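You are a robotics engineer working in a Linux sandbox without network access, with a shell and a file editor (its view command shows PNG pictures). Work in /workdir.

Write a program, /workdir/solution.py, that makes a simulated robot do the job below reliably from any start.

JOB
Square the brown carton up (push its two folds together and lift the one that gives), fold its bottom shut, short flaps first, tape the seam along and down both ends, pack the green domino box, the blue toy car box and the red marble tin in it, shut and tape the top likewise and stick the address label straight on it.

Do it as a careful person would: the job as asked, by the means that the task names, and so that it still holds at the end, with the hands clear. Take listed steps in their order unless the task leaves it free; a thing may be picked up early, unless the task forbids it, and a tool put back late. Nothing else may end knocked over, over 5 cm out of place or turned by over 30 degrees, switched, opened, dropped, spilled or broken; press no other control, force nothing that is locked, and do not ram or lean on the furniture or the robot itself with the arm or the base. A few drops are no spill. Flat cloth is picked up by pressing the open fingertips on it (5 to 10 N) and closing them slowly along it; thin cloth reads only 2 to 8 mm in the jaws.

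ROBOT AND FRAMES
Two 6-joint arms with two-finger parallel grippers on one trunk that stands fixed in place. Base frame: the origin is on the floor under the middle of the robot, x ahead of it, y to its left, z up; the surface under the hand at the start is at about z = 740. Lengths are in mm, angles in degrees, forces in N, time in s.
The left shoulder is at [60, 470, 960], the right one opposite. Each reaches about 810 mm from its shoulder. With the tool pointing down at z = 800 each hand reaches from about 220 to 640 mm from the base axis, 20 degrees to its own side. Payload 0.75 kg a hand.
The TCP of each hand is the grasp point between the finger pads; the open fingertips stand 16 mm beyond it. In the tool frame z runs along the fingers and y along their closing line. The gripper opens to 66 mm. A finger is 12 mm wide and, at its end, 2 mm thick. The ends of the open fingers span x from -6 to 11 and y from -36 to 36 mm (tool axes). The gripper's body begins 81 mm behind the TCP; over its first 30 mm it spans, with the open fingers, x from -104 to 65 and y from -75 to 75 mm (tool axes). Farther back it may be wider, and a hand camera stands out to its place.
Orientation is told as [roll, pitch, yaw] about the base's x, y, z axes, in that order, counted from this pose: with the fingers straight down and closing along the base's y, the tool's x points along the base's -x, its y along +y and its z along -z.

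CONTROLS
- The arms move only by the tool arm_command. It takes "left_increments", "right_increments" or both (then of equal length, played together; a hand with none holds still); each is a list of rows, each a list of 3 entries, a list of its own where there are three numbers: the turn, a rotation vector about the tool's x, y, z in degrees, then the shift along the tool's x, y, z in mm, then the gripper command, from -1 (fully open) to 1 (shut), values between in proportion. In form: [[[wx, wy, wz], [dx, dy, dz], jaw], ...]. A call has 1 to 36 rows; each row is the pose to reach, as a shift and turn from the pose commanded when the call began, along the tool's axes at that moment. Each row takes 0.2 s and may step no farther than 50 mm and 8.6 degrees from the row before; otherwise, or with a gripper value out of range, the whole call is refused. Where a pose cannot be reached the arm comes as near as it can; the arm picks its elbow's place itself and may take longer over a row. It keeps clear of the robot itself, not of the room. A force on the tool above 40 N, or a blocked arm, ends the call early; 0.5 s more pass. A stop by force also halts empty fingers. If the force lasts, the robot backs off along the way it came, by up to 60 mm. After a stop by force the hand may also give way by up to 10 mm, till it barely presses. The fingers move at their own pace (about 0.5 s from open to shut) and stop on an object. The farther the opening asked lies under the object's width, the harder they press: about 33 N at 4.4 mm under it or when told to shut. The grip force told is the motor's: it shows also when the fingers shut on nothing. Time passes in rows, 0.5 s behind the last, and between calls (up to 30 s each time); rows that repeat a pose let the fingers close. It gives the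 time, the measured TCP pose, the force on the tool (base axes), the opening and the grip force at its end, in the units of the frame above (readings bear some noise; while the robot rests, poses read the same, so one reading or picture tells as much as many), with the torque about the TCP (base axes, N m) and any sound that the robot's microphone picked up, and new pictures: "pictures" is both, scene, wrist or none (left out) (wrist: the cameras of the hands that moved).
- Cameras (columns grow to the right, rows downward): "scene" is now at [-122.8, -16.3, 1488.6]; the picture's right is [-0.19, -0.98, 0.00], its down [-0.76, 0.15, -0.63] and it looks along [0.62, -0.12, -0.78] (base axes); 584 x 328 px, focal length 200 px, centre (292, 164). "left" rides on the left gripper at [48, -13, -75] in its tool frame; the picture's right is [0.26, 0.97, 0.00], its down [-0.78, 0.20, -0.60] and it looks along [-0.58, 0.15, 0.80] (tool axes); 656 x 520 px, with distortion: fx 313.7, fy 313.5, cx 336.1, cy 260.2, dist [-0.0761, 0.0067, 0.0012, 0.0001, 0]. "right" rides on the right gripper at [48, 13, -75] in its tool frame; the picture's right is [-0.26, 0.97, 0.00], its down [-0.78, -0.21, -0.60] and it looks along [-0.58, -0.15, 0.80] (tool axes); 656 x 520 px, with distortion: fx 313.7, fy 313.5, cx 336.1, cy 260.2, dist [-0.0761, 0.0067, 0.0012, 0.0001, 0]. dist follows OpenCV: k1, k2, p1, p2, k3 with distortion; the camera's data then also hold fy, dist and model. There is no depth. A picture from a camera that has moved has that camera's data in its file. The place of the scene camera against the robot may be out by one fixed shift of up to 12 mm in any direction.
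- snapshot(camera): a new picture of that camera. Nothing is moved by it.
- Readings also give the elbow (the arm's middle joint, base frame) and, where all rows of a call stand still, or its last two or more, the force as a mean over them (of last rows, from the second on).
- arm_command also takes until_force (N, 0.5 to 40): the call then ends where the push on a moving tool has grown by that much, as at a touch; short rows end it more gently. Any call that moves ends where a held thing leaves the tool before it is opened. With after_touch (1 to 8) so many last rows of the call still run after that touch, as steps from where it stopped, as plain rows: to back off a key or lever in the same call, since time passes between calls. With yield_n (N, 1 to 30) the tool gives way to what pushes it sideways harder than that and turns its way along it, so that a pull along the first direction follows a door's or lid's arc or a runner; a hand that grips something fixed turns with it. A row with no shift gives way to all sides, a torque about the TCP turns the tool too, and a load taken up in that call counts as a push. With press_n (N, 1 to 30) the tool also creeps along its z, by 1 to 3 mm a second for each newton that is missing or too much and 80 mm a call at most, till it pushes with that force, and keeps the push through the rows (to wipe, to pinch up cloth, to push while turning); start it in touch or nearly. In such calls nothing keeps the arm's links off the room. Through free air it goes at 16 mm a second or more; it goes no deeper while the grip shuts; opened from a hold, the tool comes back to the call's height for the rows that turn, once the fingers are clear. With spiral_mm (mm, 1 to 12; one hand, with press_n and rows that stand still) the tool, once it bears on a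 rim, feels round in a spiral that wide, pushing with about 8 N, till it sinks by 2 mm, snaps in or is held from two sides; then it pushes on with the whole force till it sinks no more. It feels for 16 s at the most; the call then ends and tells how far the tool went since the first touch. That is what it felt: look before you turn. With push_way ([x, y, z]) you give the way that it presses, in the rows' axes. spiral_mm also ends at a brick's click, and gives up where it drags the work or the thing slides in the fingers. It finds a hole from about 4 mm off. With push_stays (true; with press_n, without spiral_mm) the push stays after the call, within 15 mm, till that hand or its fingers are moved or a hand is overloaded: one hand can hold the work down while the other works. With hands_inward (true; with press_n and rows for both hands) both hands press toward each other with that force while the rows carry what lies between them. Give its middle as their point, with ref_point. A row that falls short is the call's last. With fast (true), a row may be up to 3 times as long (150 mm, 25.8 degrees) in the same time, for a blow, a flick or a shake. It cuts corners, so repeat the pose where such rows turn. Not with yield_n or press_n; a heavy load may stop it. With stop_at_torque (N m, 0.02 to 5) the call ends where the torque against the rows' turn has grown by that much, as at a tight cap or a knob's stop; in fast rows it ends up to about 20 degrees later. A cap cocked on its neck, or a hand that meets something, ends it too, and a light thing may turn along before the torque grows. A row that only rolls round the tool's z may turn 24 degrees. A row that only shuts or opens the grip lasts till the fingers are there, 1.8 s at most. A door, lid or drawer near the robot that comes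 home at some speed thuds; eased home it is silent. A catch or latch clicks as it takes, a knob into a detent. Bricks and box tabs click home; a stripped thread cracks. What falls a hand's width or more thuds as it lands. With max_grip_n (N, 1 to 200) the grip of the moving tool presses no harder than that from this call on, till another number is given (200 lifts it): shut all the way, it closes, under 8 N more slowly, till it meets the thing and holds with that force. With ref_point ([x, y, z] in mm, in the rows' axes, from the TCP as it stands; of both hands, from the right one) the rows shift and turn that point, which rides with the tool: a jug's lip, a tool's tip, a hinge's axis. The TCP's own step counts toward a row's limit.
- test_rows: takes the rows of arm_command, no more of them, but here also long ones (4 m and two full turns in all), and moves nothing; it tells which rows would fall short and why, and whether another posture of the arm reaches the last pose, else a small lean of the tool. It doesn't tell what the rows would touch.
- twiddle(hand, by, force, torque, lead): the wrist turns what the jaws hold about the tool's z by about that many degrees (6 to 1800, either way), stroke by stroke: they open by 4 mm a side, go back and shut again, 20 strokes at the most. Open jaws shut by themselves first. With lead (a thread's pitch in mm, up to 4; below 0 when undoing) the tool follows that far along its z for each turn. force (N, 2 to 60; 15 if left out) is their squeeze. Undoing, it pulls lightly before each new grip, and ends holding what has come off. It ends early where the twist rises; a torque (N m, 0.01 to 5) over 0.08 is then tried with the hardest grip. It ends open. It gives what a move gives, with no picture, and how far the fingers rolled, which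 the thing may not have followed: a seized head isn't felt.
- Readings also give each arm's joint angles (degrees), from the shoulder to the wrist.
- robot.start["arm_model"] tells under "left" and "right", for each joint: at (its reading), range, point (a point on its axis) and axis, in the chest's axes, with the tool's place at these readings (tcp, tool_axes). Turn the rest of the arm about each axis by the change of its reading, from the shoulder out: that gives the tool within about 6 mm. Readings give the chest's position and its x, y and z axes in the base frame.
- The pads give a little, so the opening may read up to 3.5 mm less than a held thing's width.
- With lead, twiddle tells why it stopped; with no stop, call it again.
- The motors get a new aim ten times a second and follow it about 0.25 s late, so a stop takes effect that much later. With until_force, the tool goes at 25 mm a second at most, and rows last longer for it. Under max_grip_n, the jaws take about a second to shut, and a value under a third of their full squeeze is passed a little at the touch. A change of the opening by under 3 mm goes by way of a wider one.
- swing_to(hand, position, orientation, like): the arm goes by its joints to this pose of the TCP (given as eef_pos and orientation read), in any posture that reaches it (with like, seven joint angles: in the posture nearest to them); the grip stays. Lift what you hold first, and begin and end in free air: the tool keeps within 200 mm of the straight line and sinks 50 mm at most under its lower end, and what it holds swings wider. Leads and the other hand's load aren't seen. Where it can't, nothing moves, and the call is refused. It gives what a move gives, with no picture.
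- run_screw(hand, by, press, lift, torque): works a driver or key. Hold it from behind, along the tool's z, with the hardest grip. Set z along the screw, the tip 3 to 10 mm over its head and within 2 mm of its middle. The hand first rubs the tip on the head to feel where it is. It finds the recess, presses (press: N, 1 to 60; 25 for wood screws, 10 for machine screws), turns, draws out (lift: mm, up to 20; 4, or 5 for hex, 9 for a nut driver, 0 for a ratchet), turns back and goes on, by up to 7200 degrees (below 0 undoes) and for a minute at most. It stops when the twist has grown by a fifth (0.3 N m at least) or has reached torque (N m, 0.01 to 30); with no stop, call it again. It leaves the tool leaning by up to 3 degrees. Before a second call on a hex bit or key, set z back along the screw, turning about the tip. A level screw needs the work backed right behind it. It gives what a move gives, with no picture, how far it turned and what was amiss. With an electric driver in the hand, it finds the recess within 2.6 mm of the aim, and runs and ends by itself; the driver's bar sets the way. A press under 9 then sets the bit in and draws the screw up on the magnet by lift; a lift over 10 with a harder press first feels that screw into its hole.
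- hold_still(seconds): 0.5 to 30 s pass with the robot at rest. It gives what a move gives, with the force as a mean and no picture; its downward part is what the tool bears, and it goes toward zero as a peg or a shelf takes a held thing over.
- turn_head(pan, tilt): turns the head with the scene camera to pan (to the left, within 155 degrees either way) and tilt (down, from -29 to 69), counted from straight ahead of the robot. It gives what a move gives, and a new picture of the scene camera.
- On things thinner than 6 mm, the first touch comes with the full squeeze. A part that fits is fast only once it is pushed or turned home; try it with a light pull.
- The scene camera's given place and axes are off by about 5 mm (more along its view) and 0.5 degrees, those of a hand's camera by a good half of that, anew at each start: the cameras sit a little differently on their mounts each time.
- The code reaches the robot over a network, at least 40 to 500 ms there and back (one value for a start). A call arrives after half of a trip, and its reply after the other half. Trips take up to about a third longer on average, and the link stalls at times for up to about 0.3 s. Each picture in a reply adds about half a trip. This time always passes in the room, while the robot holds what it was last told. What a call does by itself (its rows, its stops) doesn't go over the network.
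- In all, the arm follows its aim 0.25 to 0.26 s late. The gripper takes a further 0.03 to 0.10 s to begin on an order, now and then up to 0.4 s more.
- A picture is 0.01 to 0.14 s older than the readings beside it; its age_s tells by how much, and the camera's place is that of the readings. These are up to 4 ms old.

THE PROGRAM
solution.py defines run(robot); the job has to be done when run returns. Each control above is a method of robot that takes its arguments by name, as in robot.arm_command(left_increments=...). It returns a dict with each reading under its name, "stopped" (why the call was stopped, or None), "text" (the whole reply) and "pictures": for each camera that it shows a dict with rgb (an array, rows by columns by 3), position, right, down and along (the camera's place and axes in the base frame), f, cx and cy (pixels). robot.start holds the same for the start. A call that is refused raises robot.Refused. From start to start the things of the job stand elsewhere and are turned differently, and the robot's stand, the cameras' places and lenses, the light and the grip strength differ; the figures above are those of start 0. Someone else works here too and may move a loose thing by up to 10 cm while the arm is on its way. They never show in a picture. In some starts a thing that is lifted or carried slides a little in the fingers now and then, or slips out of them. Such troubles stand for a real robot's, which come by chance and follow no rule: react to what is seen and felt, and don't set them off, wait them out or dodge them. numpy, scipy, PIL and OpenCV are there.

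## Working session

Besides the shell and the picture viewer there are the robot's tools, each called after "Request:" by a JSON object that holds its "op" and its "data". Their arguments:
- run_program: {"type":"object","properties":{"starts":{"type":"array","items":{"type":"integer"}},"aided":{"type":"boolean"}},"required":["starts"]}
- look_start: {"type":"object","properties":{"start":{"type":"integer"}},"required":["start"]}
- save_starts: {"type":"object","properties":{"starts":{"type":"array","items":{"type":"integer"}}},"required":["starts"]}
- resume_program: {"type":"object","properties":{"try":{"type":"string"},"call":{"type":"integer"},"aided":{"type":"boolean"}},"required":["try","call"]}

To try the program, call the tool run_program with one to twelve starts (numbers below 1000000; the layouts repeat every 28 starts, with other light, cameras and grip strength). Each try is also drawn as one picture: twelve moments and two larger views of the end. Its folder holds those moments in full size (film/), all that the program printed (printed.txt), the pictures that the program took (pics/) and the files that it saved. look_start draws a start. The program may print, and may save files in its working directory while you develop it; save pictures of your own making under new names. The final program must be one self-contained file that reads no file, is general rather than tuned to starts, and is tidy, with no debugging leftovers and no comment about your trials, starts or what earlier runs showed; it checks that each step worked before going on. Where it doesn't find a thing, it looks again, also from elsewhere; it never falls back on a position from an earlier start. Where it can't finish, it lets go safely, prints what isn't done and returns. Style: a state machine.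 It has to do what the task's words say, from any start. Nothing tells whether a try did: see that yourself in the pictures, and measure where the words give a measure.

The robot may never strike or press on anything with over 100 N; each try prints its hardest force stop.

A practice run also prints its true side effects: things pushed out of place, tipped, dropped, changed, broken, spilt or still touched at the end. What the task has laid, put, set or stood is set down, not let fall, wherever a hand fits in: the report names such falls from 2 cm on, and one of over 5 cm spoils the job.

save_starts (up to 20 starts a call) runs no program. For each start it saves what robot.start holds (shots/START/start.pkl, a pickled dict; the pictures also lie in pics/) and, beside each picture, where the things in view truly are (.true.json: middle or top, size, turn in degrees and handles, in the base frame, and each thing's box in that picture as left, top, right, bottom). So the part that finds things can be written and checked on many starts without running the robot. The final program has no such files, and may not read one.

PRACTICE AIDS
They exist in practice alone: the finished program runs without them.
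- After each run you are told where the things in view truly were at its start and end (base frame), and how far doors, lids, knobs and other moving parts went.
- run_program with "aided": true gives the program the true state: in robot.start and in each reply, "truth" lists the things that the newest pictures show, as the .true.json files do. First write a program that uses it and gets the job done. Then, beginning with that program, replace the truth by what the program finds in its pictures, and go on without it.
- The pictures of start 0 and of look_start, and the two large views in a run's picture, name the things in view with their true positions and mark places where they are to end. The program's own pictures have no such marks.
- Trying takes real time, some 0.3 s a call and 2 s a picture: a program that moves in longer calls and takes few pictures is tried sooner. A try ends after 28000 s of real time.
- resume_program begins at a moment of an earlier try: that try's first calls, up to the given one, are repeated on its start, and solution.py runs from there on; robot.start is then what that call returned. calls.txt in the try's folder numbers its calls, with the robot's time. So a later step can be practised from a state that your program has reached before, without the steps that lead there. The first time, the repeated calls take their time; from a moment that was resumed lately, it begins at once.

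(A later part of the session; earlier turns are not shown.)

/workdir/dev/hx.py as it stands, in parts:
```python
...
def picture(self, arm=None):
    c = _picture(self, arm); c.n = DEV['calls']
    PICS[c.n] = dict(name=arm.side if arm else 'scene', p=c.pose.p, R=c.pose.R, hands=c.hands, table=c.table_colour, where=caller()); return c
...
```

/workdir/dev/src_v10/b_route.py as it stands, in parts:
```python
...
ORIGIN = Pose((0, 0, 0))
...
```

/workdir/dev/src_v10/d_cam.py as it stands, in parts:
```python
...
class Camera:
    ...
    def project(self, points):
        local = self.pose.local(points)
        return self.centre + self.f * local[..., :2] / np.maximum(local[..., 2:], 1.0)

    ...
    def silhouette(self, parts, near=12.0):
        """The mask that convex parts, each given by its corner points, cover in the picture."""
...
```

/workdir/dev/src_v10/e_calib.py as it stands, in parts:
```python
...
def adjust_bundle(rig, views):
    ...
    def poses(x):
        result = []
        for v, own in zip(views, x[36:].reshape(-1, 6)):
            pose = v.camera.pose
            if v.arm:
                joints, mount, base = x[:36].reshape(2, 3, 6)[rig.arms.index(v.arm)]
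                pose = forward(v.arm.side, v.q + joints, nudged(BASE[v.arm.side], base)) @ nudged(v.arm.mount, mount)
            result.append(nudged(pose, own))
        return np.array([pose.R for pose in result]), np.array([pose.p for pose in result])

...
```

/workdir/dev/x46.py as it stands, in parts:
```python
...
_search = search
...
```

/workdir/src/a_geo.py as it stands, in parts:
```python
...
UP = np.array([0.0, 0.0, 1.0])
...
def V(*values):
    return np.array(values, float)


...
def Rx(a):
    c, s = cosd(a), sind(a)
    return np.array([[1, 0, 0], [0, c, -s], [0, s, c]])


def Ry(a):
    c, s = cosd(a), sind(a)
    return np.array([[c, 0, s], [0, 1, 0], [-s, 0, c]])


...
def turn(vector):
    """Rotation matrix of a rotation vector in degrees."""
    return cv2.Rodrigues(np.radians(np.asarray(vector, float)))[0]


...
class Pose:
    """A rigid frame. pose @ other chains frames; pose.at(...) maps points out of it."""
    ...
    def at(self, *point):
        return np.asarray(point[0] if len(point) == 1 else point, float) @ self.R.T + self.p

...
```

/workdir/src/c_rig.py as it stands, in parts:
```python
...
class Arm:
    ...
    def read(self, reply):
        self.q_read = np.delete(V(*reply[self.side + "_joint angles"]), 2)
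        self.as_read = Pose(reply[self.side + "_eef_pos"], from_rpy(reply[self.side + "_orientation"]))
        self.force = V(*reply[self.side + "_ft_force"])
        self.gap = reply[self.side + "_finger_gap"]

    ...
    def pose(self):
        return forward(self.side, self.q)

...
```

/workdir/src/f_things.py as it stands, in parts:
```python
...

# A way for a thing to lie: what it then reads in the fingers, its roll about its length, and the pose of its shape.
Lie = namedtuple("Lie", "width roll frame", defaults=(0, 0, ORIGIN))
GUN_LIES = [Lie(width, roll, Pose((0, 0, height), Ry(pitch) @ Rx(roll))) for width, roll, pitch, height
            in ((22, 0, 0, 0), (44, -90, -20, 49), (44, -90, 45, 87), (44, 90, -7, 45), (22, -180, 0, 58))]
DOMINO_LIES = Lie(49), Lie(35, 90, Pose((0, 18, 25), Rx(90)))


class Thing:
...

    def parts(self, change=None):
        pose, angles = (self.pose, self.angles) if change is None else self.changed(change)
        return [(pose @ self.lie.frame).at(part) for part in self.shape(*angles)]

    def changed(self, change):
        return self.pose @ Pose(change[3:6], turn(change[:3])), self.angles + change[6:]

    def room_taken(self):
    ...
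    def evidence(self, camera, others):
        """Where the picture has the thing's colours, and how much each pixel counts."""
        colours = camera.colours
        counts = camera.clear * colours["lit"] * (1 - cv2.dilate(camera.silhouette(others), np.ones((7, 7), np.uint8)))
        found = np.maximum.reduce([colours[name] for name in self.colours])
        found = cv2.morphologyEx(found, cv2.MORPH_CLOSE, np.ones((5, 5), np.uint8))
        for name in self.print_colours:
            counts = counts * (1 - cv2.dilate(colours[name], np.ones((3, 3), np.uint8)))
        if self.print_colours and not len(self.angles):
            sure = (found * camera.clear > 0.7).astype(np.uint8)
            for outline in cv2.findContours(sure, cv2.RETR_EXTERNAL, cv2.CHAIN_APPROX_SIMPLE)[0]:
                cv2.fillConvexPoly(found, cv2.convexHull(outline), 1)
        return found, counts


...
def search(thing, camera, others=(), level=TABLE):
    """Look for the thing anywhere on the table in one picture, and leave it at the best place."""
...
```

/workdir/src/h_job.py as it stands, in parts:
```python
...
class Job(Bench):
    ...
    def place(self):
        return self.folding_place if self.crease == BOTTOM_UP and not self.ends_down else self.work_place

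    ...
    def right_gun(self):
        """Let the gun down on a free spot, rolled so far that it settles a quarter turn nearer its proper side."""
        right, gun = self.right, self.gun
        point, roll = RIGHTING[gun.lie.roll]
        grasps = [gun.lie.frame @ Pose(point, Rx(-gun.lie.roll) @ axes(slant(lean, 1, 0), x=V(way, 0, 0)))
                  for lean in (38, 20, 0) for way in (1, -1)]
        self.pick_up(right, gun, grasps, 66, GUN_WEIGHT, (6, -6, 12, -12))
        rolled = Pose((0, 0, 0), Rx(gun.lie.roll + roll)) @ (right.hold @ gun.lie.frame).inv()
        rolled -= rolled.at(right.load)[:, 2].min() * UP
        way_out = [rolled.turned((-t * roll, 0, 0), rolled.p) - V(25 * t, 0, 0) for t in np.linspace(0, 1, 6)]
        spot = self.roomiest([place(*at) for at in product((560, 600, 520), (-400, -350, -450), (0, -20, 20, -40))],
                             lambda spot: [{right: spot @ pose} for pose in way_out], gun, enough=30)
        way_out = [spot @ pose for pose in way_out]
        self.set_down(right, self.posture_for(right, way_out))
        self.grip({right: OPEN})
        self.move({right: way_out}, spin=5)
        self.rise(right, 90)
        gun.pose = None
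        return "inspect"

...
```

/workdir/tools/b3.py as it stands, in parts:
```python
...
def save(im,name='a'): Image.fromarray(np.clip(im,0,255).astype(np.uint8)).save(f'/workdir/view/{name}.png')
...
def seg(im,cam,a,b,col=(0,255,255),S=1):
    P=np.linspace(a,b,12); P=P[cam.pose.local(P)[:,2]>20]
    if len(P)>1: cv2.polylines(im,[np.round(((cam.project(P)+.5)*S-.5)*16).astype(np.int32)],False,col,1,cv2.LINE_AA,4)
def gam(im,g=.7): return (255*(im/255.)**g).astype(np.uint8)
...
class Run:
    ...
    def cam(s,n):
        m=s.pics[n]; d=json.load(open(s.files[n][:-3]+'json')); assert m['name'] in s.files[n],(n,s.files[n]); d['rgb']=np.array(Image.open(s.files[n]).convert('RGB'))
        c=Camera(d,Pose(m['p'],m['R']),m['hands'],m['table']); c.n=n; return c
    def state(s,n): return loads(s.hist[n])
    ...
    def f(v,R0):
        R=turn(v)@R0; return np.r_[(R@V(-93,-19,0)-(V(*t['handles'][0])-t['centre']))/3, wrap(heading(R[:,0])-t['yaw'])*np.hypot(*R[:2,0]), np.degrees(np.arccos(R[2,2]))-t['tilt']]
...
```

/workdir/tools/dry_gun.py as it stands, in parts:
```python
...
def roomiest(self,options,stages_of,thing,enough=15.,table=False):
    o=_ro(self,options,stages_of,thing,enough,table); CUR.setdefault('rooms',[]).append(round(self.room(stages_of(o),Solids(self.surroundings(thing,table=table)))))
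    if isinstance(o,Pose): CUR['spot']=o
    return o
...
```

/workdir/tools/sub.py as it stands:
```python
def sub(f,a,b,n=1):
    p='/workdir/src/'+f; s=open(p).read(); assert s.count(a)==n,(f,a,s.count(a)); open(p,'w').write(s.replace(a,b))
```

```bash
cd /workdir && ls -t tools | head -30; cat tools/mk; sed -n 1,200p dev/dev_*.py 2>/dev/null | head -5; ls dev | head -80; cat src/d_cam.py
```

```text
dry_gun.py
gl
dry.py
sub.py
rd.py
fv.py
gunmv.py
card.py
tv.py
top.py
dd2.py
dd.py
tr.py
sum
sv.py
ct.py
b3.py
tp
tp.py
log
edges.json
ed.py
g3.py
g2.py
extra.json
g1.py
lay2.py
mk
b2.py
p8.py
#!/usr/bin/env python3
# mk [stop=a,b] [x=extra.py] [run:call ...]: build a dev solution;  mk final: the plain one
import sys, glob, pickle, zlib, base64, time, py_compile
src = ''.join(open(f).read() for f in sorted(glob.glob('/workdir/src/[a-y]_*.py')))
if sys.argv[1:] != ['final']:
    src += open('/workdir/dev/hx.py').read()
    for a in sys.argv[1:]:
        if a.startswith('stop='): src += '\nSTOP = %r\n' % a[5:].split(',')
        elif a.startswith('x='): src += open('/workdir/dev/' + a[2:]).read()
        else:
            r, c = a.split(':'); d = glob.glob('/workdir/runs/%s*' % r.replace('/', '_start'))[0] if '/' not in r else '/workdir/runs/' + r.replace('/', '_start')
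            print(d.split('/')[-1], c)
            src += '\nRESUME.append(%r)\n' % base64.b64encode(zlib.compress(pickle.load(open(d + '/dev.pk', 'rb'))['hist'][int(c)]))
open('/workdir/solution.py', 'w').write(src); py_compile.compile('/workdir/solution.py', doraise=True); print('built', time.strftime('%T'))
devlib.py
e1.py
e10.py
e11.py
e12.py
e13.py
e14.py
e15.py
e16.py
e17.py
e18.py
e19.py
e2.py
e20.py
e21.py
e22.py
e23.py
e24.py
e25.py
e26.py
e27.py
e28.py
e29.py
e3.py
e30.py
e31.py
e32.py
e33.py
e34.py
e35.py
e36.py
e37.py
e38.py
e39.py
e4.py
e40.py
e5.py
e6.py
e7.py
e8.py
e9.py
final_088.py
final_091.py
final_094.py
hx.py
kin.py
lib0.py
old_cam.py
src_v1
src_v10
src_v2
src_v3
src_v4
src_v5
src_v6
src_v7
src_v8
src_v9
x1.py
x41.py
x42.py
x43.py
x44.py
x45.py
x46.py
x_drag.py
xp.py

# ---------------------------------------------------------------- cameras and colours


NEAREST_EDGE = 225      # the robot's stand hides the table nearer than this


def mount_of(data):
    """The pose (x right, y down, z along) that the robot tells for a picture."""
    return Pose(data["position"], axes(data["along"], x=data["right"]))


def ramp(values, low, high):
    return np.clip((values - low) / (high - low), 0, 1)


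class Camera:
    """A picture, freed of lens distortion, with the pose that it was taken from."""

    def __init__(self, data, pose, hands=(), table_colour=None):
        rgb = np.asarray(data["rgb"], np.uint8)
        zoom = 2 if data["f"] < 250 else 1
        self.pose, self.hands, self.table_colour = pose, hands, table_colour
        self.size = (rgb.shape[1] * zoom, rgb.shape[0] * zoom)
        self.f, self.centre = data["f"] * zoom * 0.96, V(data["cx"], data["cy"]) * zoom
        lens = np.array([[data["f"], 0, data["cx"]], [0, data.get("fy", data["f"]), data["cy"]], [0, 0, 1]])
        ideal = np.array([[self.f, 0, self.centre[0]], [0, self.f, self.centre[1]], [0, 0, 1]])
        distortion = V(*data.get("dist", np.zeros(5)))
        maps = cv2.initUndistortRectifyMap(lens, distortion, None, ideal, self.size, cv2.CV_32FC1)
        self.rgb = cv2.remap(rgb, *maps, cv2.INTER_CUBIC, borderMode=cv2.BORDER_REPLICATE)

    def project(self, points):
        local = self.pose.local(points)
        return self.centre + self.f * local[..., :2] / np.maximum(local[..., 2:], 1.0)

    def on_level(self, pixel, z):
        ray = self.pose.R @ np.append((pixel - self.centre) / self.f, 1)
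        return self.pose.p + ray * (z - self.pose.p[2]) / min(ray[2], -1e-3)

    def silhouette(self, parts, near=12.0):
        """The mask that convex parts, each given by its corner points, cover in the picture."""
        mask = np.zeros(self.size[::-1], np.uint8)
        for points in parts:
            local = self.pose.local(points)
            ahead, behind = local[local[:, 2] >= near], local[local[:, 2] < near][:, None]
            cuts = ahead + (behind - ahead) * (ahead[:, 2:] - near) / (ahead[:, 2:] - behind[:, :, 2:])
            local = np.vstack([ahead, cuts.reshape(-1, 3)])
            if len(local):
                pixels = np.clip(self.centre + self.f * local[:, :2] / local[:, 2:], -2e4, 2e4)
                cv2.fillConvexPoly(mask, cv2.convexHull(np.round(16 * pixels).astype(np.int32)), 1, cv2.LINE_8, 4)
        return mask

    @cached_property
    def clear(self):
        """Where the robot is not in the way."""
        return 1 - cv2.dilate(self.silhouette(self.hands), np.ones((7, 7), np.uint8))

    def pixels_at(self, points):
        """Rows and columns of those points that the picture shows."""
        pixels = np.round(self.project(points)).astype(int)
        columns, rows = pixels[((pixels >= 0) & (pixels < self.size)).all(1)].T
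        return rows[self.clear[rows, columns] > 0], columns[self.clear[rows, columns] > 0]

    @cached_property
    def colours(self):
        """How surely each pixel has each of the job's colours, from 0 to 1, judged against the table's."""
        smooth = cv2.GaussianBlur(self.rgb.astype(np.float32), None, 0.8)
        r, g, b = np.moveaxis(np.log(smooth + 3) - self.table_colour, 2, 0)
        warm, cool, light = r - g, b - g, np.maximum(np.maximum(r, g), b)
        lit = ramp(light, -1.35, -0.95)
        brownish = ramp(cool, -0.09, -0.19) * ramp(warm, -0.12, -0.02) * ramp(warm + 0.6 * cool, 0.09, 0.02) * lit
        return {"lit": lit, "brown": brownish,
                "table": ramp(np.hypot(warm, cool), 0.14, 0.1) * ramp(np.abs(g), 0.7, 0.5),
                "orange": brownish * ramp(warm - cool, 0.5, 0.7) * ramp(warm, 0.12, 0.2),
                "red": ramp(warm + 0.4 * cool, 0.3, 0.55) * lit,
                "green": ramp(warm + cool, -0.2, -0.45) * ramp(cool, 0.15, 0.05) * ramp(warm, -0.15, -0.25) * lit,
                "blue": ramp(cool - warm, 0.45, 0.7) * ramp(cool, 0.15, 0.28) * lit,
                "yellow": ramp(cool, -0.3, -0.6) * ramp(warm + 0.15 * cool, 0.08, 0) * ramp(light, 0, 0.3),
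                "white": ramp(light - 2.5 * np.maximum(warm, -0.14), 0.55, 0.85)
                * ramp(np.hypot(warm + 0.1, cool), 0.24, 0.17)}

    def share(self, colour, points):
        """How much of a colour the picture shows at these points, and how many of them it shows."""
        seen = self.pixels_at(points)
        return float(self.colours[colour][seen].sum() / max(len(seen[0]), 1)), len(seen[0]) / len(points)

    def warmth(self, points):
        """How much more red than blue the picture has at these points; not a number if it hardly shows them."""
        red, _, blue = self.rgb[self.pixels_at(points)].T + 3.0
        return np.median(np.log(red / blue)) if len(red) > len(points) / 3 else np.nan


def table_colour(cameras):
    """The colour that these pictures show the bare table in, as logarithms."""
    points = lattice(np.linspace(300, 700, 40), np.linspace(-560, 420, 60), (TABLE,))
    logs = np.log(np.vstack([camera.rgb[camera.pixels_at(points)] for camera in cameras]) + 3.0)
    tints = logs[:, [0, 2]] - logs[:, 1:2]
    middle = V(0.15, -0.12)
    for radius in (0.15, 0.1, 0.07, 0.05, 0.05):
        near = np.linalg.norm(tints - middle, axis=1) < radius
        middle = np.median(tints[near], axis=0) if near.any() else middle
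    return (np.median(logs[near if near.any() else ~near, 1]) + V(middle[0], 0, middle[1])).astype(np.float32)


def table_edge(camera):
    """How far ahead the table begins, or comes out from under the robot's stand."""
    rows = [lattice((x,), range(-500, 300, 5), (TABLE,)) for x in range(400, NEAREST_EDGE - 1, -5)]
    shares = V(*(camera.share("table", row)[0] + camera.share("brown", row)[0] for row in rows))
    return rows[np.cumsum(shares - 0.62).argmax()][0, 0]
```

```bash
cd /workdir && cat dev/hx.py | head -120; cat tools/gunmv.py tools/g3.py | head -60; ls tools
```

```text
# ---- dev harness
import pickle, base64, zlib, sys, traceback, io, types, time as _time
np.set_printoptions(precision=1, suppress=True, linewidth=200)
KNOWN = ('clock', 'left_', 'right_', 'chest', 'head pan', 'left joints', 'right joints', 'truth', 'stops so far')
DEV = dict(calls=0, clock=0.0, state='', job=None); TRACE = []; HIST = {}; SEEN = {}; PICS = {}; FITS = []
STATES = [n for n in '''calibrate survey inspect make_room loosen square stand_up fold_bottom_ends fold_sides hold_shut fetch_gun tape check_tape
 turn_over pack check_packed close_gap fold_top shift right_gun stick_label check_label recover'''.split() if hasattr(Job, n)]
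class _P(pickle.Pickler):
    def persistent_id(self, o):
        if isinstance(o, (type, types.FunctionType)) and globals().get(o.__name__) is o and o.__module__ == Job.__module__: return o.__name__
class _U(pickle.Unpickler):
    def persistent_load(self, n): return globals()[n]
def dumps(o): f = io.BytesIO(); _P(f).dump(o); return f.getvalue()
def loads(b): return _U(io.BytesIO(b)).load()
def caller():
    f = sys._getframe(2); out = []
    while f:
        if f.f_code.co_name in STATES: return '%s:%d %s' % (f.f_code.co_name, f.f_lineno, '>'.join(out[::-1][:2]))
        out.append(f.f_code.co_name); f = f.f_back
    return ''
def log(*a): print('#%d t%.0f' % (DEV['calls'], DEV['clock']), *a)
_call = Rig.call
def call(self, name, **k):
    r = _call(self, name, **k); DEV['calls'] += 1; DEV['clock'] = r.get('clock', DEV['clock']); where = caller()
    SEEN.update({t['name']: t for t in r.get('truth', [])})
    extra = [l for l in r.get('text', '').split('\n') if l and l != 'taken' and not l.startswith(KNOWN)]
    if extra and not all(e.startswith('heard: rip') for e in extra): log('   !', where, ' | '.join(extra)[:170])
    TRACE.append(dict(n=DEV['calls'], t=DEV['clock'], name=name, where=where, truth=r.get('truth'), extra=extra,
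                      arms={a.side: dict(q=a.q, goal=a.q_goal, play=a.play, trim=a.trim, push=a.push, force=a.force, gap=a.gap, jaw=a.jaw, held=a.held and a.held.name) for a in self.arms},
                      things={t.name: (t.pose.p, t.pose.R, t.angles.copy()) for t in self.things if t.pose}))
    return r
Rig.call = call
_send = Rig.send
def send(self, rows, options):
    stop = _send(self, rows, options)
    for a in rows: TRACE[-1]['arms'][a.side].update(play=[r.play for r in rows[a] if r.play.any()][-1:], goal=rows[a][-1].q, push=rows[a][-1].push, jaw=rows[a][-1].jaw)
    return stop
Rig.send = send
_picture = Rig.picture
def picture(self, arm=None):
    c = _picture(self, arm); c.n = DEV['calls']
    PICS[c.n] = dict(name=arm.side if arm else 'scene', p=c.pose.p, R=c.pose.R, hands=c.hands, table=c.table_colour, where=caller()); return c
Rig.picture = picture
_fit = fit
def fit(thing, cameras, spread, others=(), coarsest=16):
    before = dumps(thing); P, A = thing.pose, thing.angles; m = _fit(thing, cameras, spread, others, coarsest); by = sys._getframe(1).f_code.co_name.replace('<genexpr>', 'has_moved').replace('confirm_best', 'confirm')
    if by != 'search' and coarsest:
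        FITS.append(dict(n=DEV['calls'], by=by, thing=before, after=dumps(thing), pics=[getattr(c, 'n', 0) for c in cameras], spread=spread, others=others, coarsest=coarsest, match=tuple(m)))
        D = P.inv() @ thing.pose
        log('  ', by, thing.name, 'q%.2f s%.2f' % m, 'd', D.p.round().astype(int), turn_of(D.R).round().astype(int), *([thing.angles.round().astype(int)] if len(A) else []), *error(thing))
    return m
def error(thing):
    name = {'tape gun': 'red tape gun', 'label': 'address label', 'domino box': 'green domino box', 'toy car box': 'blue toy car box', 'marble tin': 'red marble tin'}.get(thing.name)
    t = {t['name']: t for t in TRACE[-1]['truth'] or []}.get(name)
    return ['err', (thing.pose.local(t['centre']) - V(0, 0, {'tape gun': 29, 'label': 75}.get(thing.name, thing.points[:, 2].max() / 2))).round().astype(int)] if t else []
_share = Camera.share
def share(self, colour, points):
    r = _share(self, colour, points)
    if sys._getframe(1).f_code.co_name in ('check_packed',): SHARES.append('%s %.3f/%.1f' % (colour, *r))
    return r
Camera.share = share; SHARES = []
_warmth = Camera.warmth
def warmth(self, points):
    r = _warmth(self, points)
    if len(points) > 10: SHARES[-1] = '%.1f' % (SHARES[-1] - r)
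    else: SHARES.append(r)
    return r
Camera.warmth = warmth
def goods_truth():
    c = SEEN.get('brown carton inside'); out = []
    if c and DEV['job'].crease == UPRIGHT:
        F = Pose((*c['top'][:2], 740), Rz(wrap(c['yaw'] + 35, 180) - 35))
        for n, t in SEEN.items():
            if ('box' in n or 'tin' in n or n == 'address label') and norm(F.local(t['centre'])[:2]) < 130:
                out.append('%s %s %d/%d' % (n.split()[1][:3], F.local(t['centre']).round().astype(int), wrap(t['yaw'] - F.yaw, 90) * ('tin' not in n), t['tilt']))
    return ' '.join(out)
def carton_truth():
    T = {n.replace('brown carton', 'c').strip(): t for n, t in SEEN.items() if n.startswith('brown carton')}
    if 'c' not in T: return ''
    return '%s yaw %s tilt %s ' % (np.round(T['c']['centre']).astype(int), T['c'].get('yaw'), T['c'].get('tilt')) + ' '.join(
        '%s=%.0f' % (''.join(w[0] for w in n.split()[1:] if w != 'flap'), t['now']) for n, t in sorted(T.items()) if 'now' in t and abs(t['now']) >= .5)
class Stop(BaseException): pass
def wrap_state(name):
    inner = getattr(Job, name)
    def state(self):
        key = DEV['calls']
        HIST[key] = dumps(dict(job={k: v for k, v in self.__dict__.items() if k not in ('robot', 'trouble')}, base=BASE, state=name, calls=key, clock=DEV['clock'], seen=SEEN))
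        c = self.carton
        if name != 'inspect': log('==', name, *([c.pose.p[:2].round().astype(int), round(c.pose.yaw), c.angles.round().astype(int)] if c.pose else []), '| truth', carton_truth())
        DEV.setdefault('visits', Counter())[name] += 1
        if name in STOP or '%s%d' % (name, DEV['visits'][name]) in STOP:
            if DEV['state']: raise Stop()
        DEV['state'] = name
        if name == 'recover':
            DEV['recovers'] = DEV.get('recovers', 0) + 1
            if DEV['recovers'] > RECOVERS: raise Stop()
        SHARES.clear(); result = inner(self)
        if name.startswith(('check', 'close')): log('  ->', result, *SHARES, goods_truth())
        return result
    setattr(Job, name, state)
RECOVERS = 3; STOP = (); RESUME = []
for _n in STATES: wrap_state(_n)
def run(robot):
    for side in SIDE: robot.start.setdefault('pictures', {}).setdefault(side, dict(position=[0, 0, 0], along=[0, 0, 1], right=[1, 0, 0]))
    job = DEV['job'] = Job(robot); state = 'calibrate'
    off = lambda S: max(np.abs(a.q_read - b.q_read).max() for a, b in zip(job.arms, S['job']['arms']))
    for S in sorted((loads(zlib.decompress(base64.b64decode(blob))) for blob in RESUME), key=off):
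        if robot.start.get('clock', 0) > 5:
            print('resumed, off by', *[a.q_read - b.q_read for a, b in zip(job.arms, S['job']['arms'])])
            job.__dict__.update(S['job']); BASE.update(S['base']); SEEN.update(S['seen']); DEV.update(calls=S['calls'], clock=S['clock']); state = S['state'].replace('lift_fold', 'square')
            globals().get('patch', lambda j: None)(job); break
    else:
        if robot.start.get('clock', 0) > 5: print('no state to resume'); return
    try: job.work(state)
    except Stop: pass
    except Exception: print(traceback.format_exc()[-500:])
    log('end')
    pickle.dump(dict(hist=HIST, trace=TRACE, pics=PICS, fits=FITS, base={k: (v.p, v.R) for k, v in BASE.items()}), open('dev.pk', 'wb')); print(' ' * 2500)
exec(open('/workdir/tools/b3.py').read())
for d in sorted(glob.glob('/workdir/runs/0[6-8]*')):
    if not os.path.exists(d+'/dev.pk'): continue
    try: T=pickle.load(open(d+'/dev.pk','rb'))['trace']
    except Exception as e: continue
    seq=[]
    for t in T:
        for x in t['truth'] or []:
            if x['name']=='red tape gun' and x['centre'][2]<775 and not t['arms']['right'].get('held'):
                v=(*x['centre'][:2],x['yaw'],x['tilt'])
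                if not seq or norm(V(*v[:3])-seq[-1][1][:3])>12: seq.append((t['n'],v))
    if len(seq)>1: print(d.split('/')[-1],*['%d:%d,%d,%d/%d'%(n,*v) for n,v in seq])
exec(open('/workdir/tools/b3.py').read())
ims=[]
for s in (24,8,0,25):
    d=start(s)['pictures']['scene']; c=Camera(d,mount_of(d)); im=gam(c.rgb)
    seg(im,c,V(213,-600,833),V(213,600,833)); seg(im,c,V(180,-600,833),V(180,600,833),(255,255,0)); ims.append(im[150:600,200:950]); print(s,c.pose.p)
sheet(ims,2)
b2.py
b3.py
ba.py
base.py
c1.py
card.py
ct.py
dd.py
dd2.py
design.py
design2.py
dry
dry.py
dry_gun.py
ed.py
edges.json
errs.py
extra.json
fv.py
g1.py
g2.py
g3.py
gl
gunmv.py
lag1.py
lag2.py
lag3.py
lag4.py
last
lay.py
lay2.py
log
mk
mont.py
p0.py
p1.py
p2.py
p3.py
p4.py
p5.py
p6.py
p7.py
p8.py
rd.py
study.py
sub.py
sum
sv.py
t.py
t2.py
t3.py
t4.py
t5.py
top.py
tp
tp.py
tr.py
tv.py
```

```bash
cd /workdir && cat tools/b3.py tools/b2.py | head -70; cat tools/dry_gun.py
```

```text
import warnings; warnings.simplefilter('ignore')
import glob, json, os, sys, time
exec(compile(''.join(open(f).read() for f in sorted(glob.glob('/workdir/src/[a-y]_*.py')))+open('/workdir/dev/hx.py').read().replace('\nfit = ','\n#').replace('def fit(thing','def fit_logged(thing'),'all','exec'))
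from PIL import Image
def save(im,name='a'): Image.fromarray(np.clip(im,0,255).astype(np.uint8)).save(f'/workdir/view/{name}.png')
def start(s): return pickle.load(open(f'/workdir/shots/{s}/start.pkl','rb'))
def outline(im,mask,col=(0,255,255)):
    cv2.drawContours(im,cv2.findContours(mask.astype(np.uint8),cv2.RETR_LIST,cv2.CHAIN_APPROX_NONE)[0],-1,col,1); return im
def sheet(ims,cols,sc=1,name='a'):
    ims=[cv2.resize(np.asarray(i,np.uint8),None,fx=sc,fy=sc,interpolation=cv2.INTER_AREA) for i in ims]; h=max(i.shape[0] for i in ims); w=max(i.shape[1] for i in ims)
    W=np.zeros((h*((len(ims)+cols-1)//cols),w*cols,3),np.uint8)
    for k,i in enumerate(ims): W[k//cols*h:k//cols*h+i.shape[0],k%cols*w:k%cols*w+i.shape[1]]=i
    save(W,name)
def classes(c):
    C=c.colours; im=np.zeros(c.rgb.shape)+70*C['lit'][...,None]
    for k,col in (('brown',(200,160,90)),('orange',(255,110,0)),('red',(255,0,60)),('green',(0,220,0)),('blue',(0,80,255)),('yellow',(255,255,0)),('white',(255,255,255))): im+=(V(*col)-im)*C[k][...,None]
    return (im*(.3+.7*c.clear[...,None])).astype(np.uint8)
def seg(im,cam,a,b,col=(0,255,255),S=1):
    P=np.linspace(a,b,12); P=P[cam.pose.local(P)[:,2]>20]
    if len(P)>1: cv2.polylines(im,[np.round(((cam.project(P)+.5)*S-.5)*16).astype(np.int32)],False,col,1,cv2.LINE_AA,4)
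def gam(im,g=.7): return (255*(im/255.)**g).astype(np.uint8)
def rundir(r): return '/workdir/runs/'+r.replace('/','_start') if '/' in r else glob.glob('/workdir/runs/%s*'%r)[0]
class Run:
    def __init__(s,r):
        s.d=rundir(r); s.__dict__.update(pickle.load(open(s.d+'/dev.pk','rb'))); s.T={t['n']:t for t in s.trace}; s.use()
        s.files=dict(zip(sorted(s.pics),sorted(f for f in glob.glob(s.d+'/pics/*.png') if '/000_' not in f)))
    def use(s): BASE.update({k:Pose(*v) for k,v in s.base.items()})
    def cam(s,n):
        m=s.pics[n]; d=json.load(open(s.files[n][:-3]+'json')); assert m['name'] in s.files[n],(n,s.files[n]); d['rgb']=np.array(Image.open(s.files[n]).convert('RGB'))
        c=Camera(d,Pose(m['p'],m['R']),m['hands'],m['table']); c.n=n; return c
    def state(s,n): return loads(s.hist[n])
def show(R,a,b,frame=None,sides=('left','right'),pt=(0,0,16)):
    """tips (read | goal) in the carton's frame as believed at call a"""
    F=frame or Pose(*R.T[a]['things']['carton'][:2])
    for n in range(a,b+1):
        t=R.T[n]; out='%d %3.0f %-22s'%(n,t['t'],t['where'][t['where'].index(':')+1:][:22])
        for s in sides:
            A=t['arms'][s]; f=lambda v:' '.join('%4.0f'%x for x in v)
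            p=F.local(forward(s,A['q']).at(*pt)); out+=' |%s d%s F%s g%2.0f'%(f(p),f(p-F.local(forward(s,A['goal']).at(*pt))),f(F.R.T@A['force']),A['gap'])
        print(out)
def tru(R,n,F=None):
    SEEN.clear(); SEEN.update({t['name']:t for t in R.T[n]['truth'] or []}); return carton_truth()
def showt(R,a,b,frame=None,sides=('left','right'),pt=(0,0,16)):
    F=frame or Pose(*R.T[a]['things']['carton'][:2])
    for n in range(a,b+1):
        t=R.T[n]; out='%d %s'%(n,t['where'][t['where'].index(':')+1:][:11])
        for s in sides:
            A=t['arms'][s]; f=lambda v:' '.join('%.0f'%x for x in np.round(v)+0.)
            p=F.local(forward(s,A['q']).at(*pt)); out+=' |%s d %s F %s'%(f(p),f(p-F.local(forward(s,A['goal']).at(*pt))),f(F.R.T@A['force']))+(' g%.0f'%A['gap'] if .6<A['gap']<64 else '')
        print(out,'|',re.sub(r' rw=\d+| bw=\d+|\.0(?= )| yaw|tilt ','',re.sub(' +',' ',tru(R,n))))
def fitview(R,n,k=0,which='after'):
    f=[f for f in R.fits if f['n']==n][k]; t=loads(f[which]); out=[]
    for p in f['pics']:
        c=R.cam(p); im=outline(gam(c.rgb),c.silhouette(t.parts())); cv2.putText(im,str(p),(5,30),0,1,(255,0,0),2); out.append(im[30:550,250:906] if im.shape[1]>700 else im)
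    return out
def showroll(R,a,b):
    S=R.state(a); F=S['job']['carton'].pose; hold=S['job']['right'].hold; top=S['job']['crease']+1.75
    for n in range(a+1,b+1):
        t=R.T[n]; A=t['arms']['right']; f=lambda v:' '.join('%.0f'%x for x in np.round(v)+0.)
        G=F.inv()@forward('right',A['q'])@hold; p=G.at(ROLLER); g=(F.inv()@forward('right',A['goal'])@hold).at(ROLLER)
        T={x['name']:x for x in t['truth'] or []}; tg=T.get('red tape gun'); c=T.get('brown carton')
        print(n,t['where'][t['where'].index(':')+1:][:9],f(p-V(0,0,top)),'d',f(p-g),'F',f(F.R.T@A['force']),'pitch %.0f'%np.degrees(np.arctan2(-G.R[2,0],G.R[0,0])),'g%.1f'%A['gap'],*(['gun err',f(F.local(tg['centre'])-G.at(0,0,29))] if tg else []),*(['c',f(F.local(c['centre'])),c['yaw']] if c else []),*t['extra'])
def gun_axes(t):
    """true axes of the gun from its centre, handle, yaw and tilt"""
    from scipy.optimize import least_squares
    def f(v,R0):
        R=turn(v)@R0; return np.r_[(R@V(-93,-19,0)-(V(*t['handles'][0])-t['centre']))/3, wrap(heading(R[:,0])-t['yaw'])*np.hypot(*R[:2,0]), np.degrees(np.arccos(R[2,2]))-t['tilt']]
    return lambda R0: turn(least_squares(f,np.zeros(3),args=(R0,)).x)@R0
def showgun(R,a,b):
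    S=R.state(a); F=S['job']['carton'].pose; hold=S['job']['right'].hold
import sys
src=open('/workdir/tools/dry.py').read(); exec(src[:src.index("if __name__")])
import multiprocessing as mp
_ro=Job.roomiest
def roomiest(self,options,stages_of,thing,enough=15.,table=False):
    o=_ro(self,options,stages_of,thing,enough,table); CUR.setdefault('rooms',[]).append(round(self.room(stages_of(o),Solids(self.surroundings(thing,table=table)))))
    if isinstance(o,Pose): CUR['spot']=o
    return o
Job.roomiest=roomiest
def one(a):
    rnd=np.random.default_rng(a); s=a%28
    STAT.clear(); CUR.clear(); CUR.update(s=s,id=a,pert=None,T=truth0(s)); r=Fake(s); job=CUR['job']=Job(r)
    def work(): job.park(); job.survey()
    work(); job.carton.shape=partial(standing_carton,BOTTOM_UP); job.expect(job.work_place,2,95,95,48,48); g=job.gun
    g.lie=GUN_LIES[1+a//28%4]; S=Solids(job.surroundings(g,table=False))
    while True:
        g.pose=place(rnd.uniform(420,620),rnd.uniform(-480,-230),rnd.uniform(-60,200))
        if S.distance(g.pose.at(lattice(*np.linspace(g.points.min(0),g.points.max(0),8).T))).min()>0: break
    txt='%d lie%d %s %d'%(a,1+a//28%4,g.pose.p[:2],g.pose.yaw)
    try:
        def work(): job.right_gun()
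        work(); txt+=' -> %s %d'%(CUR['spot'].p[:2],CUR['spot'].yaw)
    except Trouble as t: txt+=' FAIL %s'%t
    return txt+' rooms %s '%CUR.get('rooms')+' '.join('%s %.0f'%(k[2],STAT[k][0]) for k in CUR.get('bad',{}))
if __name__=='__main__':
    res=mp.Pool(2).map(one,range(0,112,int(sys.argv[1])),1); print('\n'.join(res)); print(sum('FAIL' in r for r in res),'of',len(res))
```

```bash
cd /workdir && cat > /tmp/pl.py <<'E'
exec(open('/workdir/tools/b3.py').read())
R=Run('098/24'); c=R.cam(228); t={x['name']:x for x in R.T[228]['truth']}['red tape gun']; print(t)
S=R.state(214); g=S['job']['gun']; g.lie=GUN_LIES[4]; g.pose=place(*t['centre'][:2],t['yaw'])
im=cv2.resize(gam(c.rgb),None,fx=4,fy=4,interpolation=cv2.INTER_CUBIC)
for part in g.parts():
    h=cv2.convexHull(np.round((c.project(part)+.5)*4-.5).astype(np.int32)); cv2.polylines(im,[h],True,(0,255,255),1)
F=g.pose@g.lie.frame
for x in range(-40,161,20): seg(im,c,F.at(x,-60,0),F.at(x,60,0),(255,255,0),4)
for y in range(-60,61,20): seg(im,c,F.at(-40,y,0),F.at(160,y,0),(255,255,0),4)
save(im[1150:1850,950:2150])
E
python3 /tmp/pl.py
```

```text
{'name': 'red tape gun', 'centre': [557.0, -433.0, 769.0], 'size': [307.0, 125.0, 58.0], 'yaw': -40.0, 'tilt': 180, 'foot_top_z': [740.0, 798.0], 'handles': [[496.0, -360.0, 769.0]]}
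```

View /workdir/view/a.png

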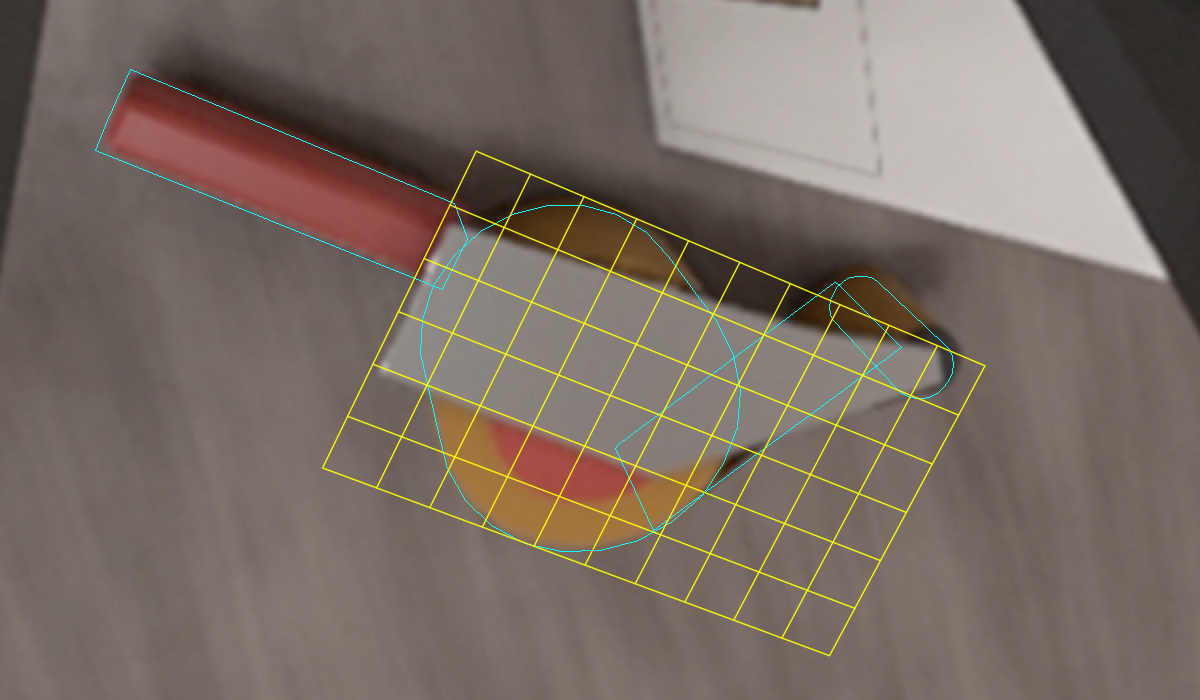

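```bash
cd /workdir && grep -n "silhouette(\|\.parts(" src/*.py | cut -c1-170; cat tools/sub.py; sed -n 15,75p src/a_geo.py
```

```text
src/d_cam.py:40:    def silhouette(self, parts, near=12.0):
src/d_cam.py:56:        return 1 - cv2.dilate(self.silhouette(self.hands), np.ones((7, 7), np.uint8))
src/f_things.py:116:        counts = camera.clear * colours["lit"] * (1 - cv2.dilate(camera.silhouette(others), np.ones((7, 7), np.uint8)))
src/f_things.py:147:        left, top, wide, high = cv2.boundingRect(camera.silhouette(thing.parts()))
src/f_things.py:156:        parts, result = thing.parts(change), []
src/f_things.py:158:            residual = (camera.silhouette(parts)[crop] - found) * counts
src/f_things.py:180:        mask = camera.silhouette(thing.parts())[crop]
src/f_things.py:193:    table = camera.silhouette([lattice((215, 740), (-640, 500), (TABLE, top))])
src/f_things.py:206:        mask = camera.silhouette(thing.parts()).astype(np.float32)
src/f_things.py:220:        if worth > 0.2 * camera.silhouette(thing.parts()).sum():
src/g_bench.py:62:                for part in other.parts()]
def sub(f,a,b,n=1):
    p='/workdir/src/'+f; s=open(p).read(); assert s.count(a)==n,(f,a,s.count(a)); open(p,'w').write(s.replace(a,b))
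import re
from collections import Counter, namedtuple
from contextlib import suppress
from functools import cached_property, partial
from itertools import product

import numpy as np
import cv2
from scipy.linalg import block_diag
from scipy.sparse import coo_matrix
from scipy.sparse.csgraph import connected_components, shortest_path
from scipy.spatial import ConvexHull
from scipy.spatial.transform import Rotation

# ---------------------------------------------------------------- geometry

TABLE = 740.0
UP = np.array([0.0, 0.0, 1.0])
TOOL_DOWN = np.diag([-1.0, 1.0, -1.0])


def V(*values):
    return np.array(values, float)


def norm(v):
    return float(np.linalg.norm(v))


def unit(v):
    return np.asarray(v, float) / norm(v)


def wrap(angle, period=360.0):
    return (angle + period / 2) % period - period / 2


def sind(angle):
    return np.sin(np.radians(angle))


def cosd(angle):
    return np.cos(np.radians(angle))


def heading(v):
    return float(np.degrees(np.arctan2(v[1], v[0])))


def Rx(a):
    c, s = cosd(a), sind(a)
    return np.array([[1, 0, 0], [0, c, -s], [0, s, c]])


def Ry(a):
    c, s = cosd(a), sind(a)
    return np.array([[c, 0, s], [0, 1, 0], [-s, 0, c]])


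def Rz(a):
    c, s = cosd(a), sind(a)
```

```bash
cd /workdir && python3 - <<'E'
exec(open('tools/sub.py').read())
sub('f_things.py','''# A way for a thing to lie: what it then reads in the fingers, its roll about its length, and the pose of its shape.
Lie = namedtuple("Lie", "width roll frame", defaults=(0, 0, ORIGIN))
GUN_LIES = [Lie(width, roll, Pose((0, 0, height), Ry(pitch) @ Rx(roll))) for width, roll, pitch, height
            in ((22, 0, 0, 0), (44, -90, -20, 49), (44, -90, 45, 87), (44, 90, -7, 45), (22, -180, 0, 58))]
DOMINO_LIES = Lie(49), Lie(35, 90, Pose((0, 18, 25), Rx(90)))
''','''# A way for a thing to lie: what it then reads in the fingers, its roll about its length, the pose of its shape,
# and a colourless part that then hides others.
Lie = namedtuple("Lie", "width roll frame cover", defaults=(0, 0, ORIGIN, None))
SIDE_PLATE = V((-39, -33, 0), (-39, 22, 0), (62, 22, 0), (151, -47, 0), (143, -59, 0))
GUN_LIES = (Lie(22), Lie(22, -180, Pose((0, 0, 58), Rx(-180)), SIDE_PLATE),
            *(Lie(44, roll, Pose((0, 0, height), Ry(pitch) @ Rx(roll)))
              for roll, pitch, height in ((-90, -20, 49), (-90, 45, 87), (90, -7, 45))))
DOMINO_LIES = Lie(49), Lie(35, 90, Pose((0, 18, 25), Rx(90)))
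''')
sub('f_things.py','''    def parts(self, change=None):
        pose, angles = (self.pose, self.angles) if change is None else self.changed(change)
        return [(pose @ self.lie.frame).at(part) for part in self.shape(*angles)]

    def changed(self, change):
        return self.pose @ Pose(change[3:6], turn(change[:3])), self.angles + change[6:]
''','''    def parts(self):
        return [(self.pose @ self.lie.frame).at(part) for part in self.shape(*self.angles)]

    def changed(self, change):
        return self.pose @ Pose(change[3:6], turn(change[:3])), self.angles + change[6:]

    def outline(self, camera, change=None):
        """The mask that its colours would cover in a picture."""
        pose, angles = (self.pose, self.angles) if change is None else self.changed(change)
        frame, cover = pose @ self.lie.frame, self.lie.cover
        mask = camera.silhouette([frame.at(part) for part in self.shape(*angles)])
        return mask if cover is None else mask * (1 - camera.silhouette([frame.at(cover)]))
''')
sub('f_things.py','''        parts, result = thing.parts(change), []
''','''        result = []
''')
sub('f_things.py','camera.silhouette(parts)[crop]','thing.outline(camera, change)[crop]')
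sub('f_things.py','camera.silhouette(thing.parts())','thing.outline(camera)',4)
sub('f_things.py','''            for outline in cv2.findContours(sure, cv2.RETR_EXTERNAL, cv2.CHAIN_APPROX_SIMPLE)[0]:
                cv2.fillConvexPoly(found, cv2.convexHull(outline), 1)''','''            for contour in cv2.findContours(sure, cv2.RETR_EXTERNAL, cv2.CHAIN_APPROX_SIMPLE)[0]:
                cv2.fillConvexPoly(found, cv2.convexHull(contour), 1)''')
sub('h_job.py','''        spot = self.roomiest([place(*at) for at in product((560, 600, 520), (-400, -350, -450), (0, -20, 20, -40))],
                             lambda spot: [{right: spot @ pose} for pose in way_out], gun, enough=30)
''','''        spots = [place(*at) for at in product((560, 600, 520), (-400, -350, -450), (0, -20, 20, -40))]
        spot = self.roomiest(spots, lambda spot: [{right: spot @ pose} for pose in (rolled - 45 * UP, *way_out)],
                             gun, enough=30)
''')
E
cat > /tmp/pl.py <<'E'
exec(open('/workdir/tools/b3.py').read())
for r,n0,ns in (('098/24',214,(217,222,228,244,261,277,193,195)),('098/0',198,(178,180,201,203)),('098/10',153,(176,))):
  R=Run(r); S=R.state(n0); J=S['job']; g=J['gun']; g.lies=GUN_LIES
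  for t in J['things']: t.lie=Lie(*t.lie)
  others=[p for t in J['things'] if t.name=='marble tin' for p in t.parts()]
  for n in ns:
    c=R.cam(n); out=[]
    for lie in GUN_LIES:
        g.lie=lie; m=_search(g,c,others) if 0 else search(g,c,others); out.append('%.2f(%.1f) %s %d'%(*m,g.pose.p[:2].astype(int) if g.pose else '',g.pose.yaw if g.pose else 0))
    print(r,n,R.pics[n]['name'],' | '.join(out))
E
python3 /tmp/pl.py
```

```text
098/24 217 scene 0.00(0.0)  0 | 0.87(1.0) [ 558 -431] -39 | 0.00(0.0) [ 558 -431] -39 | 0.00(0.0) [ 558 -431] -39 | 0.00(0.0) [ 558 -431] -39
098/24 222 right 0.00(0.0) [ 558 -431] -39 | 0.92(1.0) [ 559 -432] -40 | 0.00(0.0) [ 559 -432] -40 | 0.00(0.0) [ 559 -432] -40 | 0.00(0.0) [ 559 -432] -40
098/24 228 right 0.60(0.6) [304  80] -149 | 0.96(1.0) [ 558 -432] -40 | 0.65(0.6) [264  63] -73 | 0.60(0.6) [335  21] 104 | 0.30(0.8) [308 106] -74
098/24 244 right 0.66(0.6) [306  78] -150 | 0.95(1.0) [ 558 -431] -40 | 0.64(0.6) [264  64] -73 | 0.57(0.6) [335  19] 101 | 0.28(0.9) [311 107] -76
098/24 261 right 0.59(0.7) [300  81] -147 | 0.96(1.0) [ 559 -432] -40 | 0.60(0.6) [260  63] -72 | 0.68(0.6) [321  51] 171 | 0.30(0.8) [305 101] -71
098/24 277 right 0.51(0.7) [298  82] -145 | 0.95(1.0) [ 558 -432] -40 | 0.60(0.6) [263  62] -73 | 0.62(0.6) [316  53] 175 | 0.27(0.8) [306 102] -72
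098/24 193 scene 0.68(1.0) [ 483 -441] 14 | 0.47(1.0) [ 557 -439] -177 | 0.86(1.0) [ 473 -461] 28 | 0.49(1.0) [ 477 -381] -134 | 0.47(1.0) [ 451 -412] 34
098/24 195 right 0.24(0.8) [ 531 -381] 30 | 0.43(1.0) [ 330 -463] 20 | 0.87(0.9) [ 476 -459] 31 | 0.34(0.9) [ 442 -409] -145 | 0.72(1.0) [ 445 -409] 31
098/0 178 scene 0.67(1.0) [ 491 -476] 20 | 0.46(1.0) [ 569 -480] 178 | 0.00(0.0) [ 569 -480] 178 | 0.47(1.0) [ 445 -434] -47 | 0.40(1.0) [ 455 -446] 46
098/0 180 right 0.83(1.0) [ 491 -475] 19 | 0.31(0.6) [ 510 -514] 117 | 0.53(0.6) [ 512 -368] -120 | 0.31(0.5) [ 485 -437] -85 | 0.23(1.0) [ 470 -449] 32
098/0 201 scene 0.77(1.0) [ 503 -462] -54 | 0.43(1.0) [ 532 -486] -35 | 0.65(1.0) [ 534 -485] 117 | 0.49(1.0) [ 470 -489] -11 | 0.55(1.0) [ 483 -515] 120
098/0 203 right 0.92(0.8) [ 503 -463] -54 | 0.39(0.6) [ 554 -443] -86 | 0.39(0.6) [ 579 -552] 125 | 0.15(0.4) [ 571 -557] 102 | 0.40(0.9) [ 518 -450] -51
098/10 176 scene 0.37(0.8) [ 553 -379] 4 | 0.28(0.9) [ 608 -397] -178 | 0.66(0.8) [ 514 -402] 12 | 0.42(0.8) [ 526 -332] -146 | 0.34(1.0) [ 636 -415] 175
```

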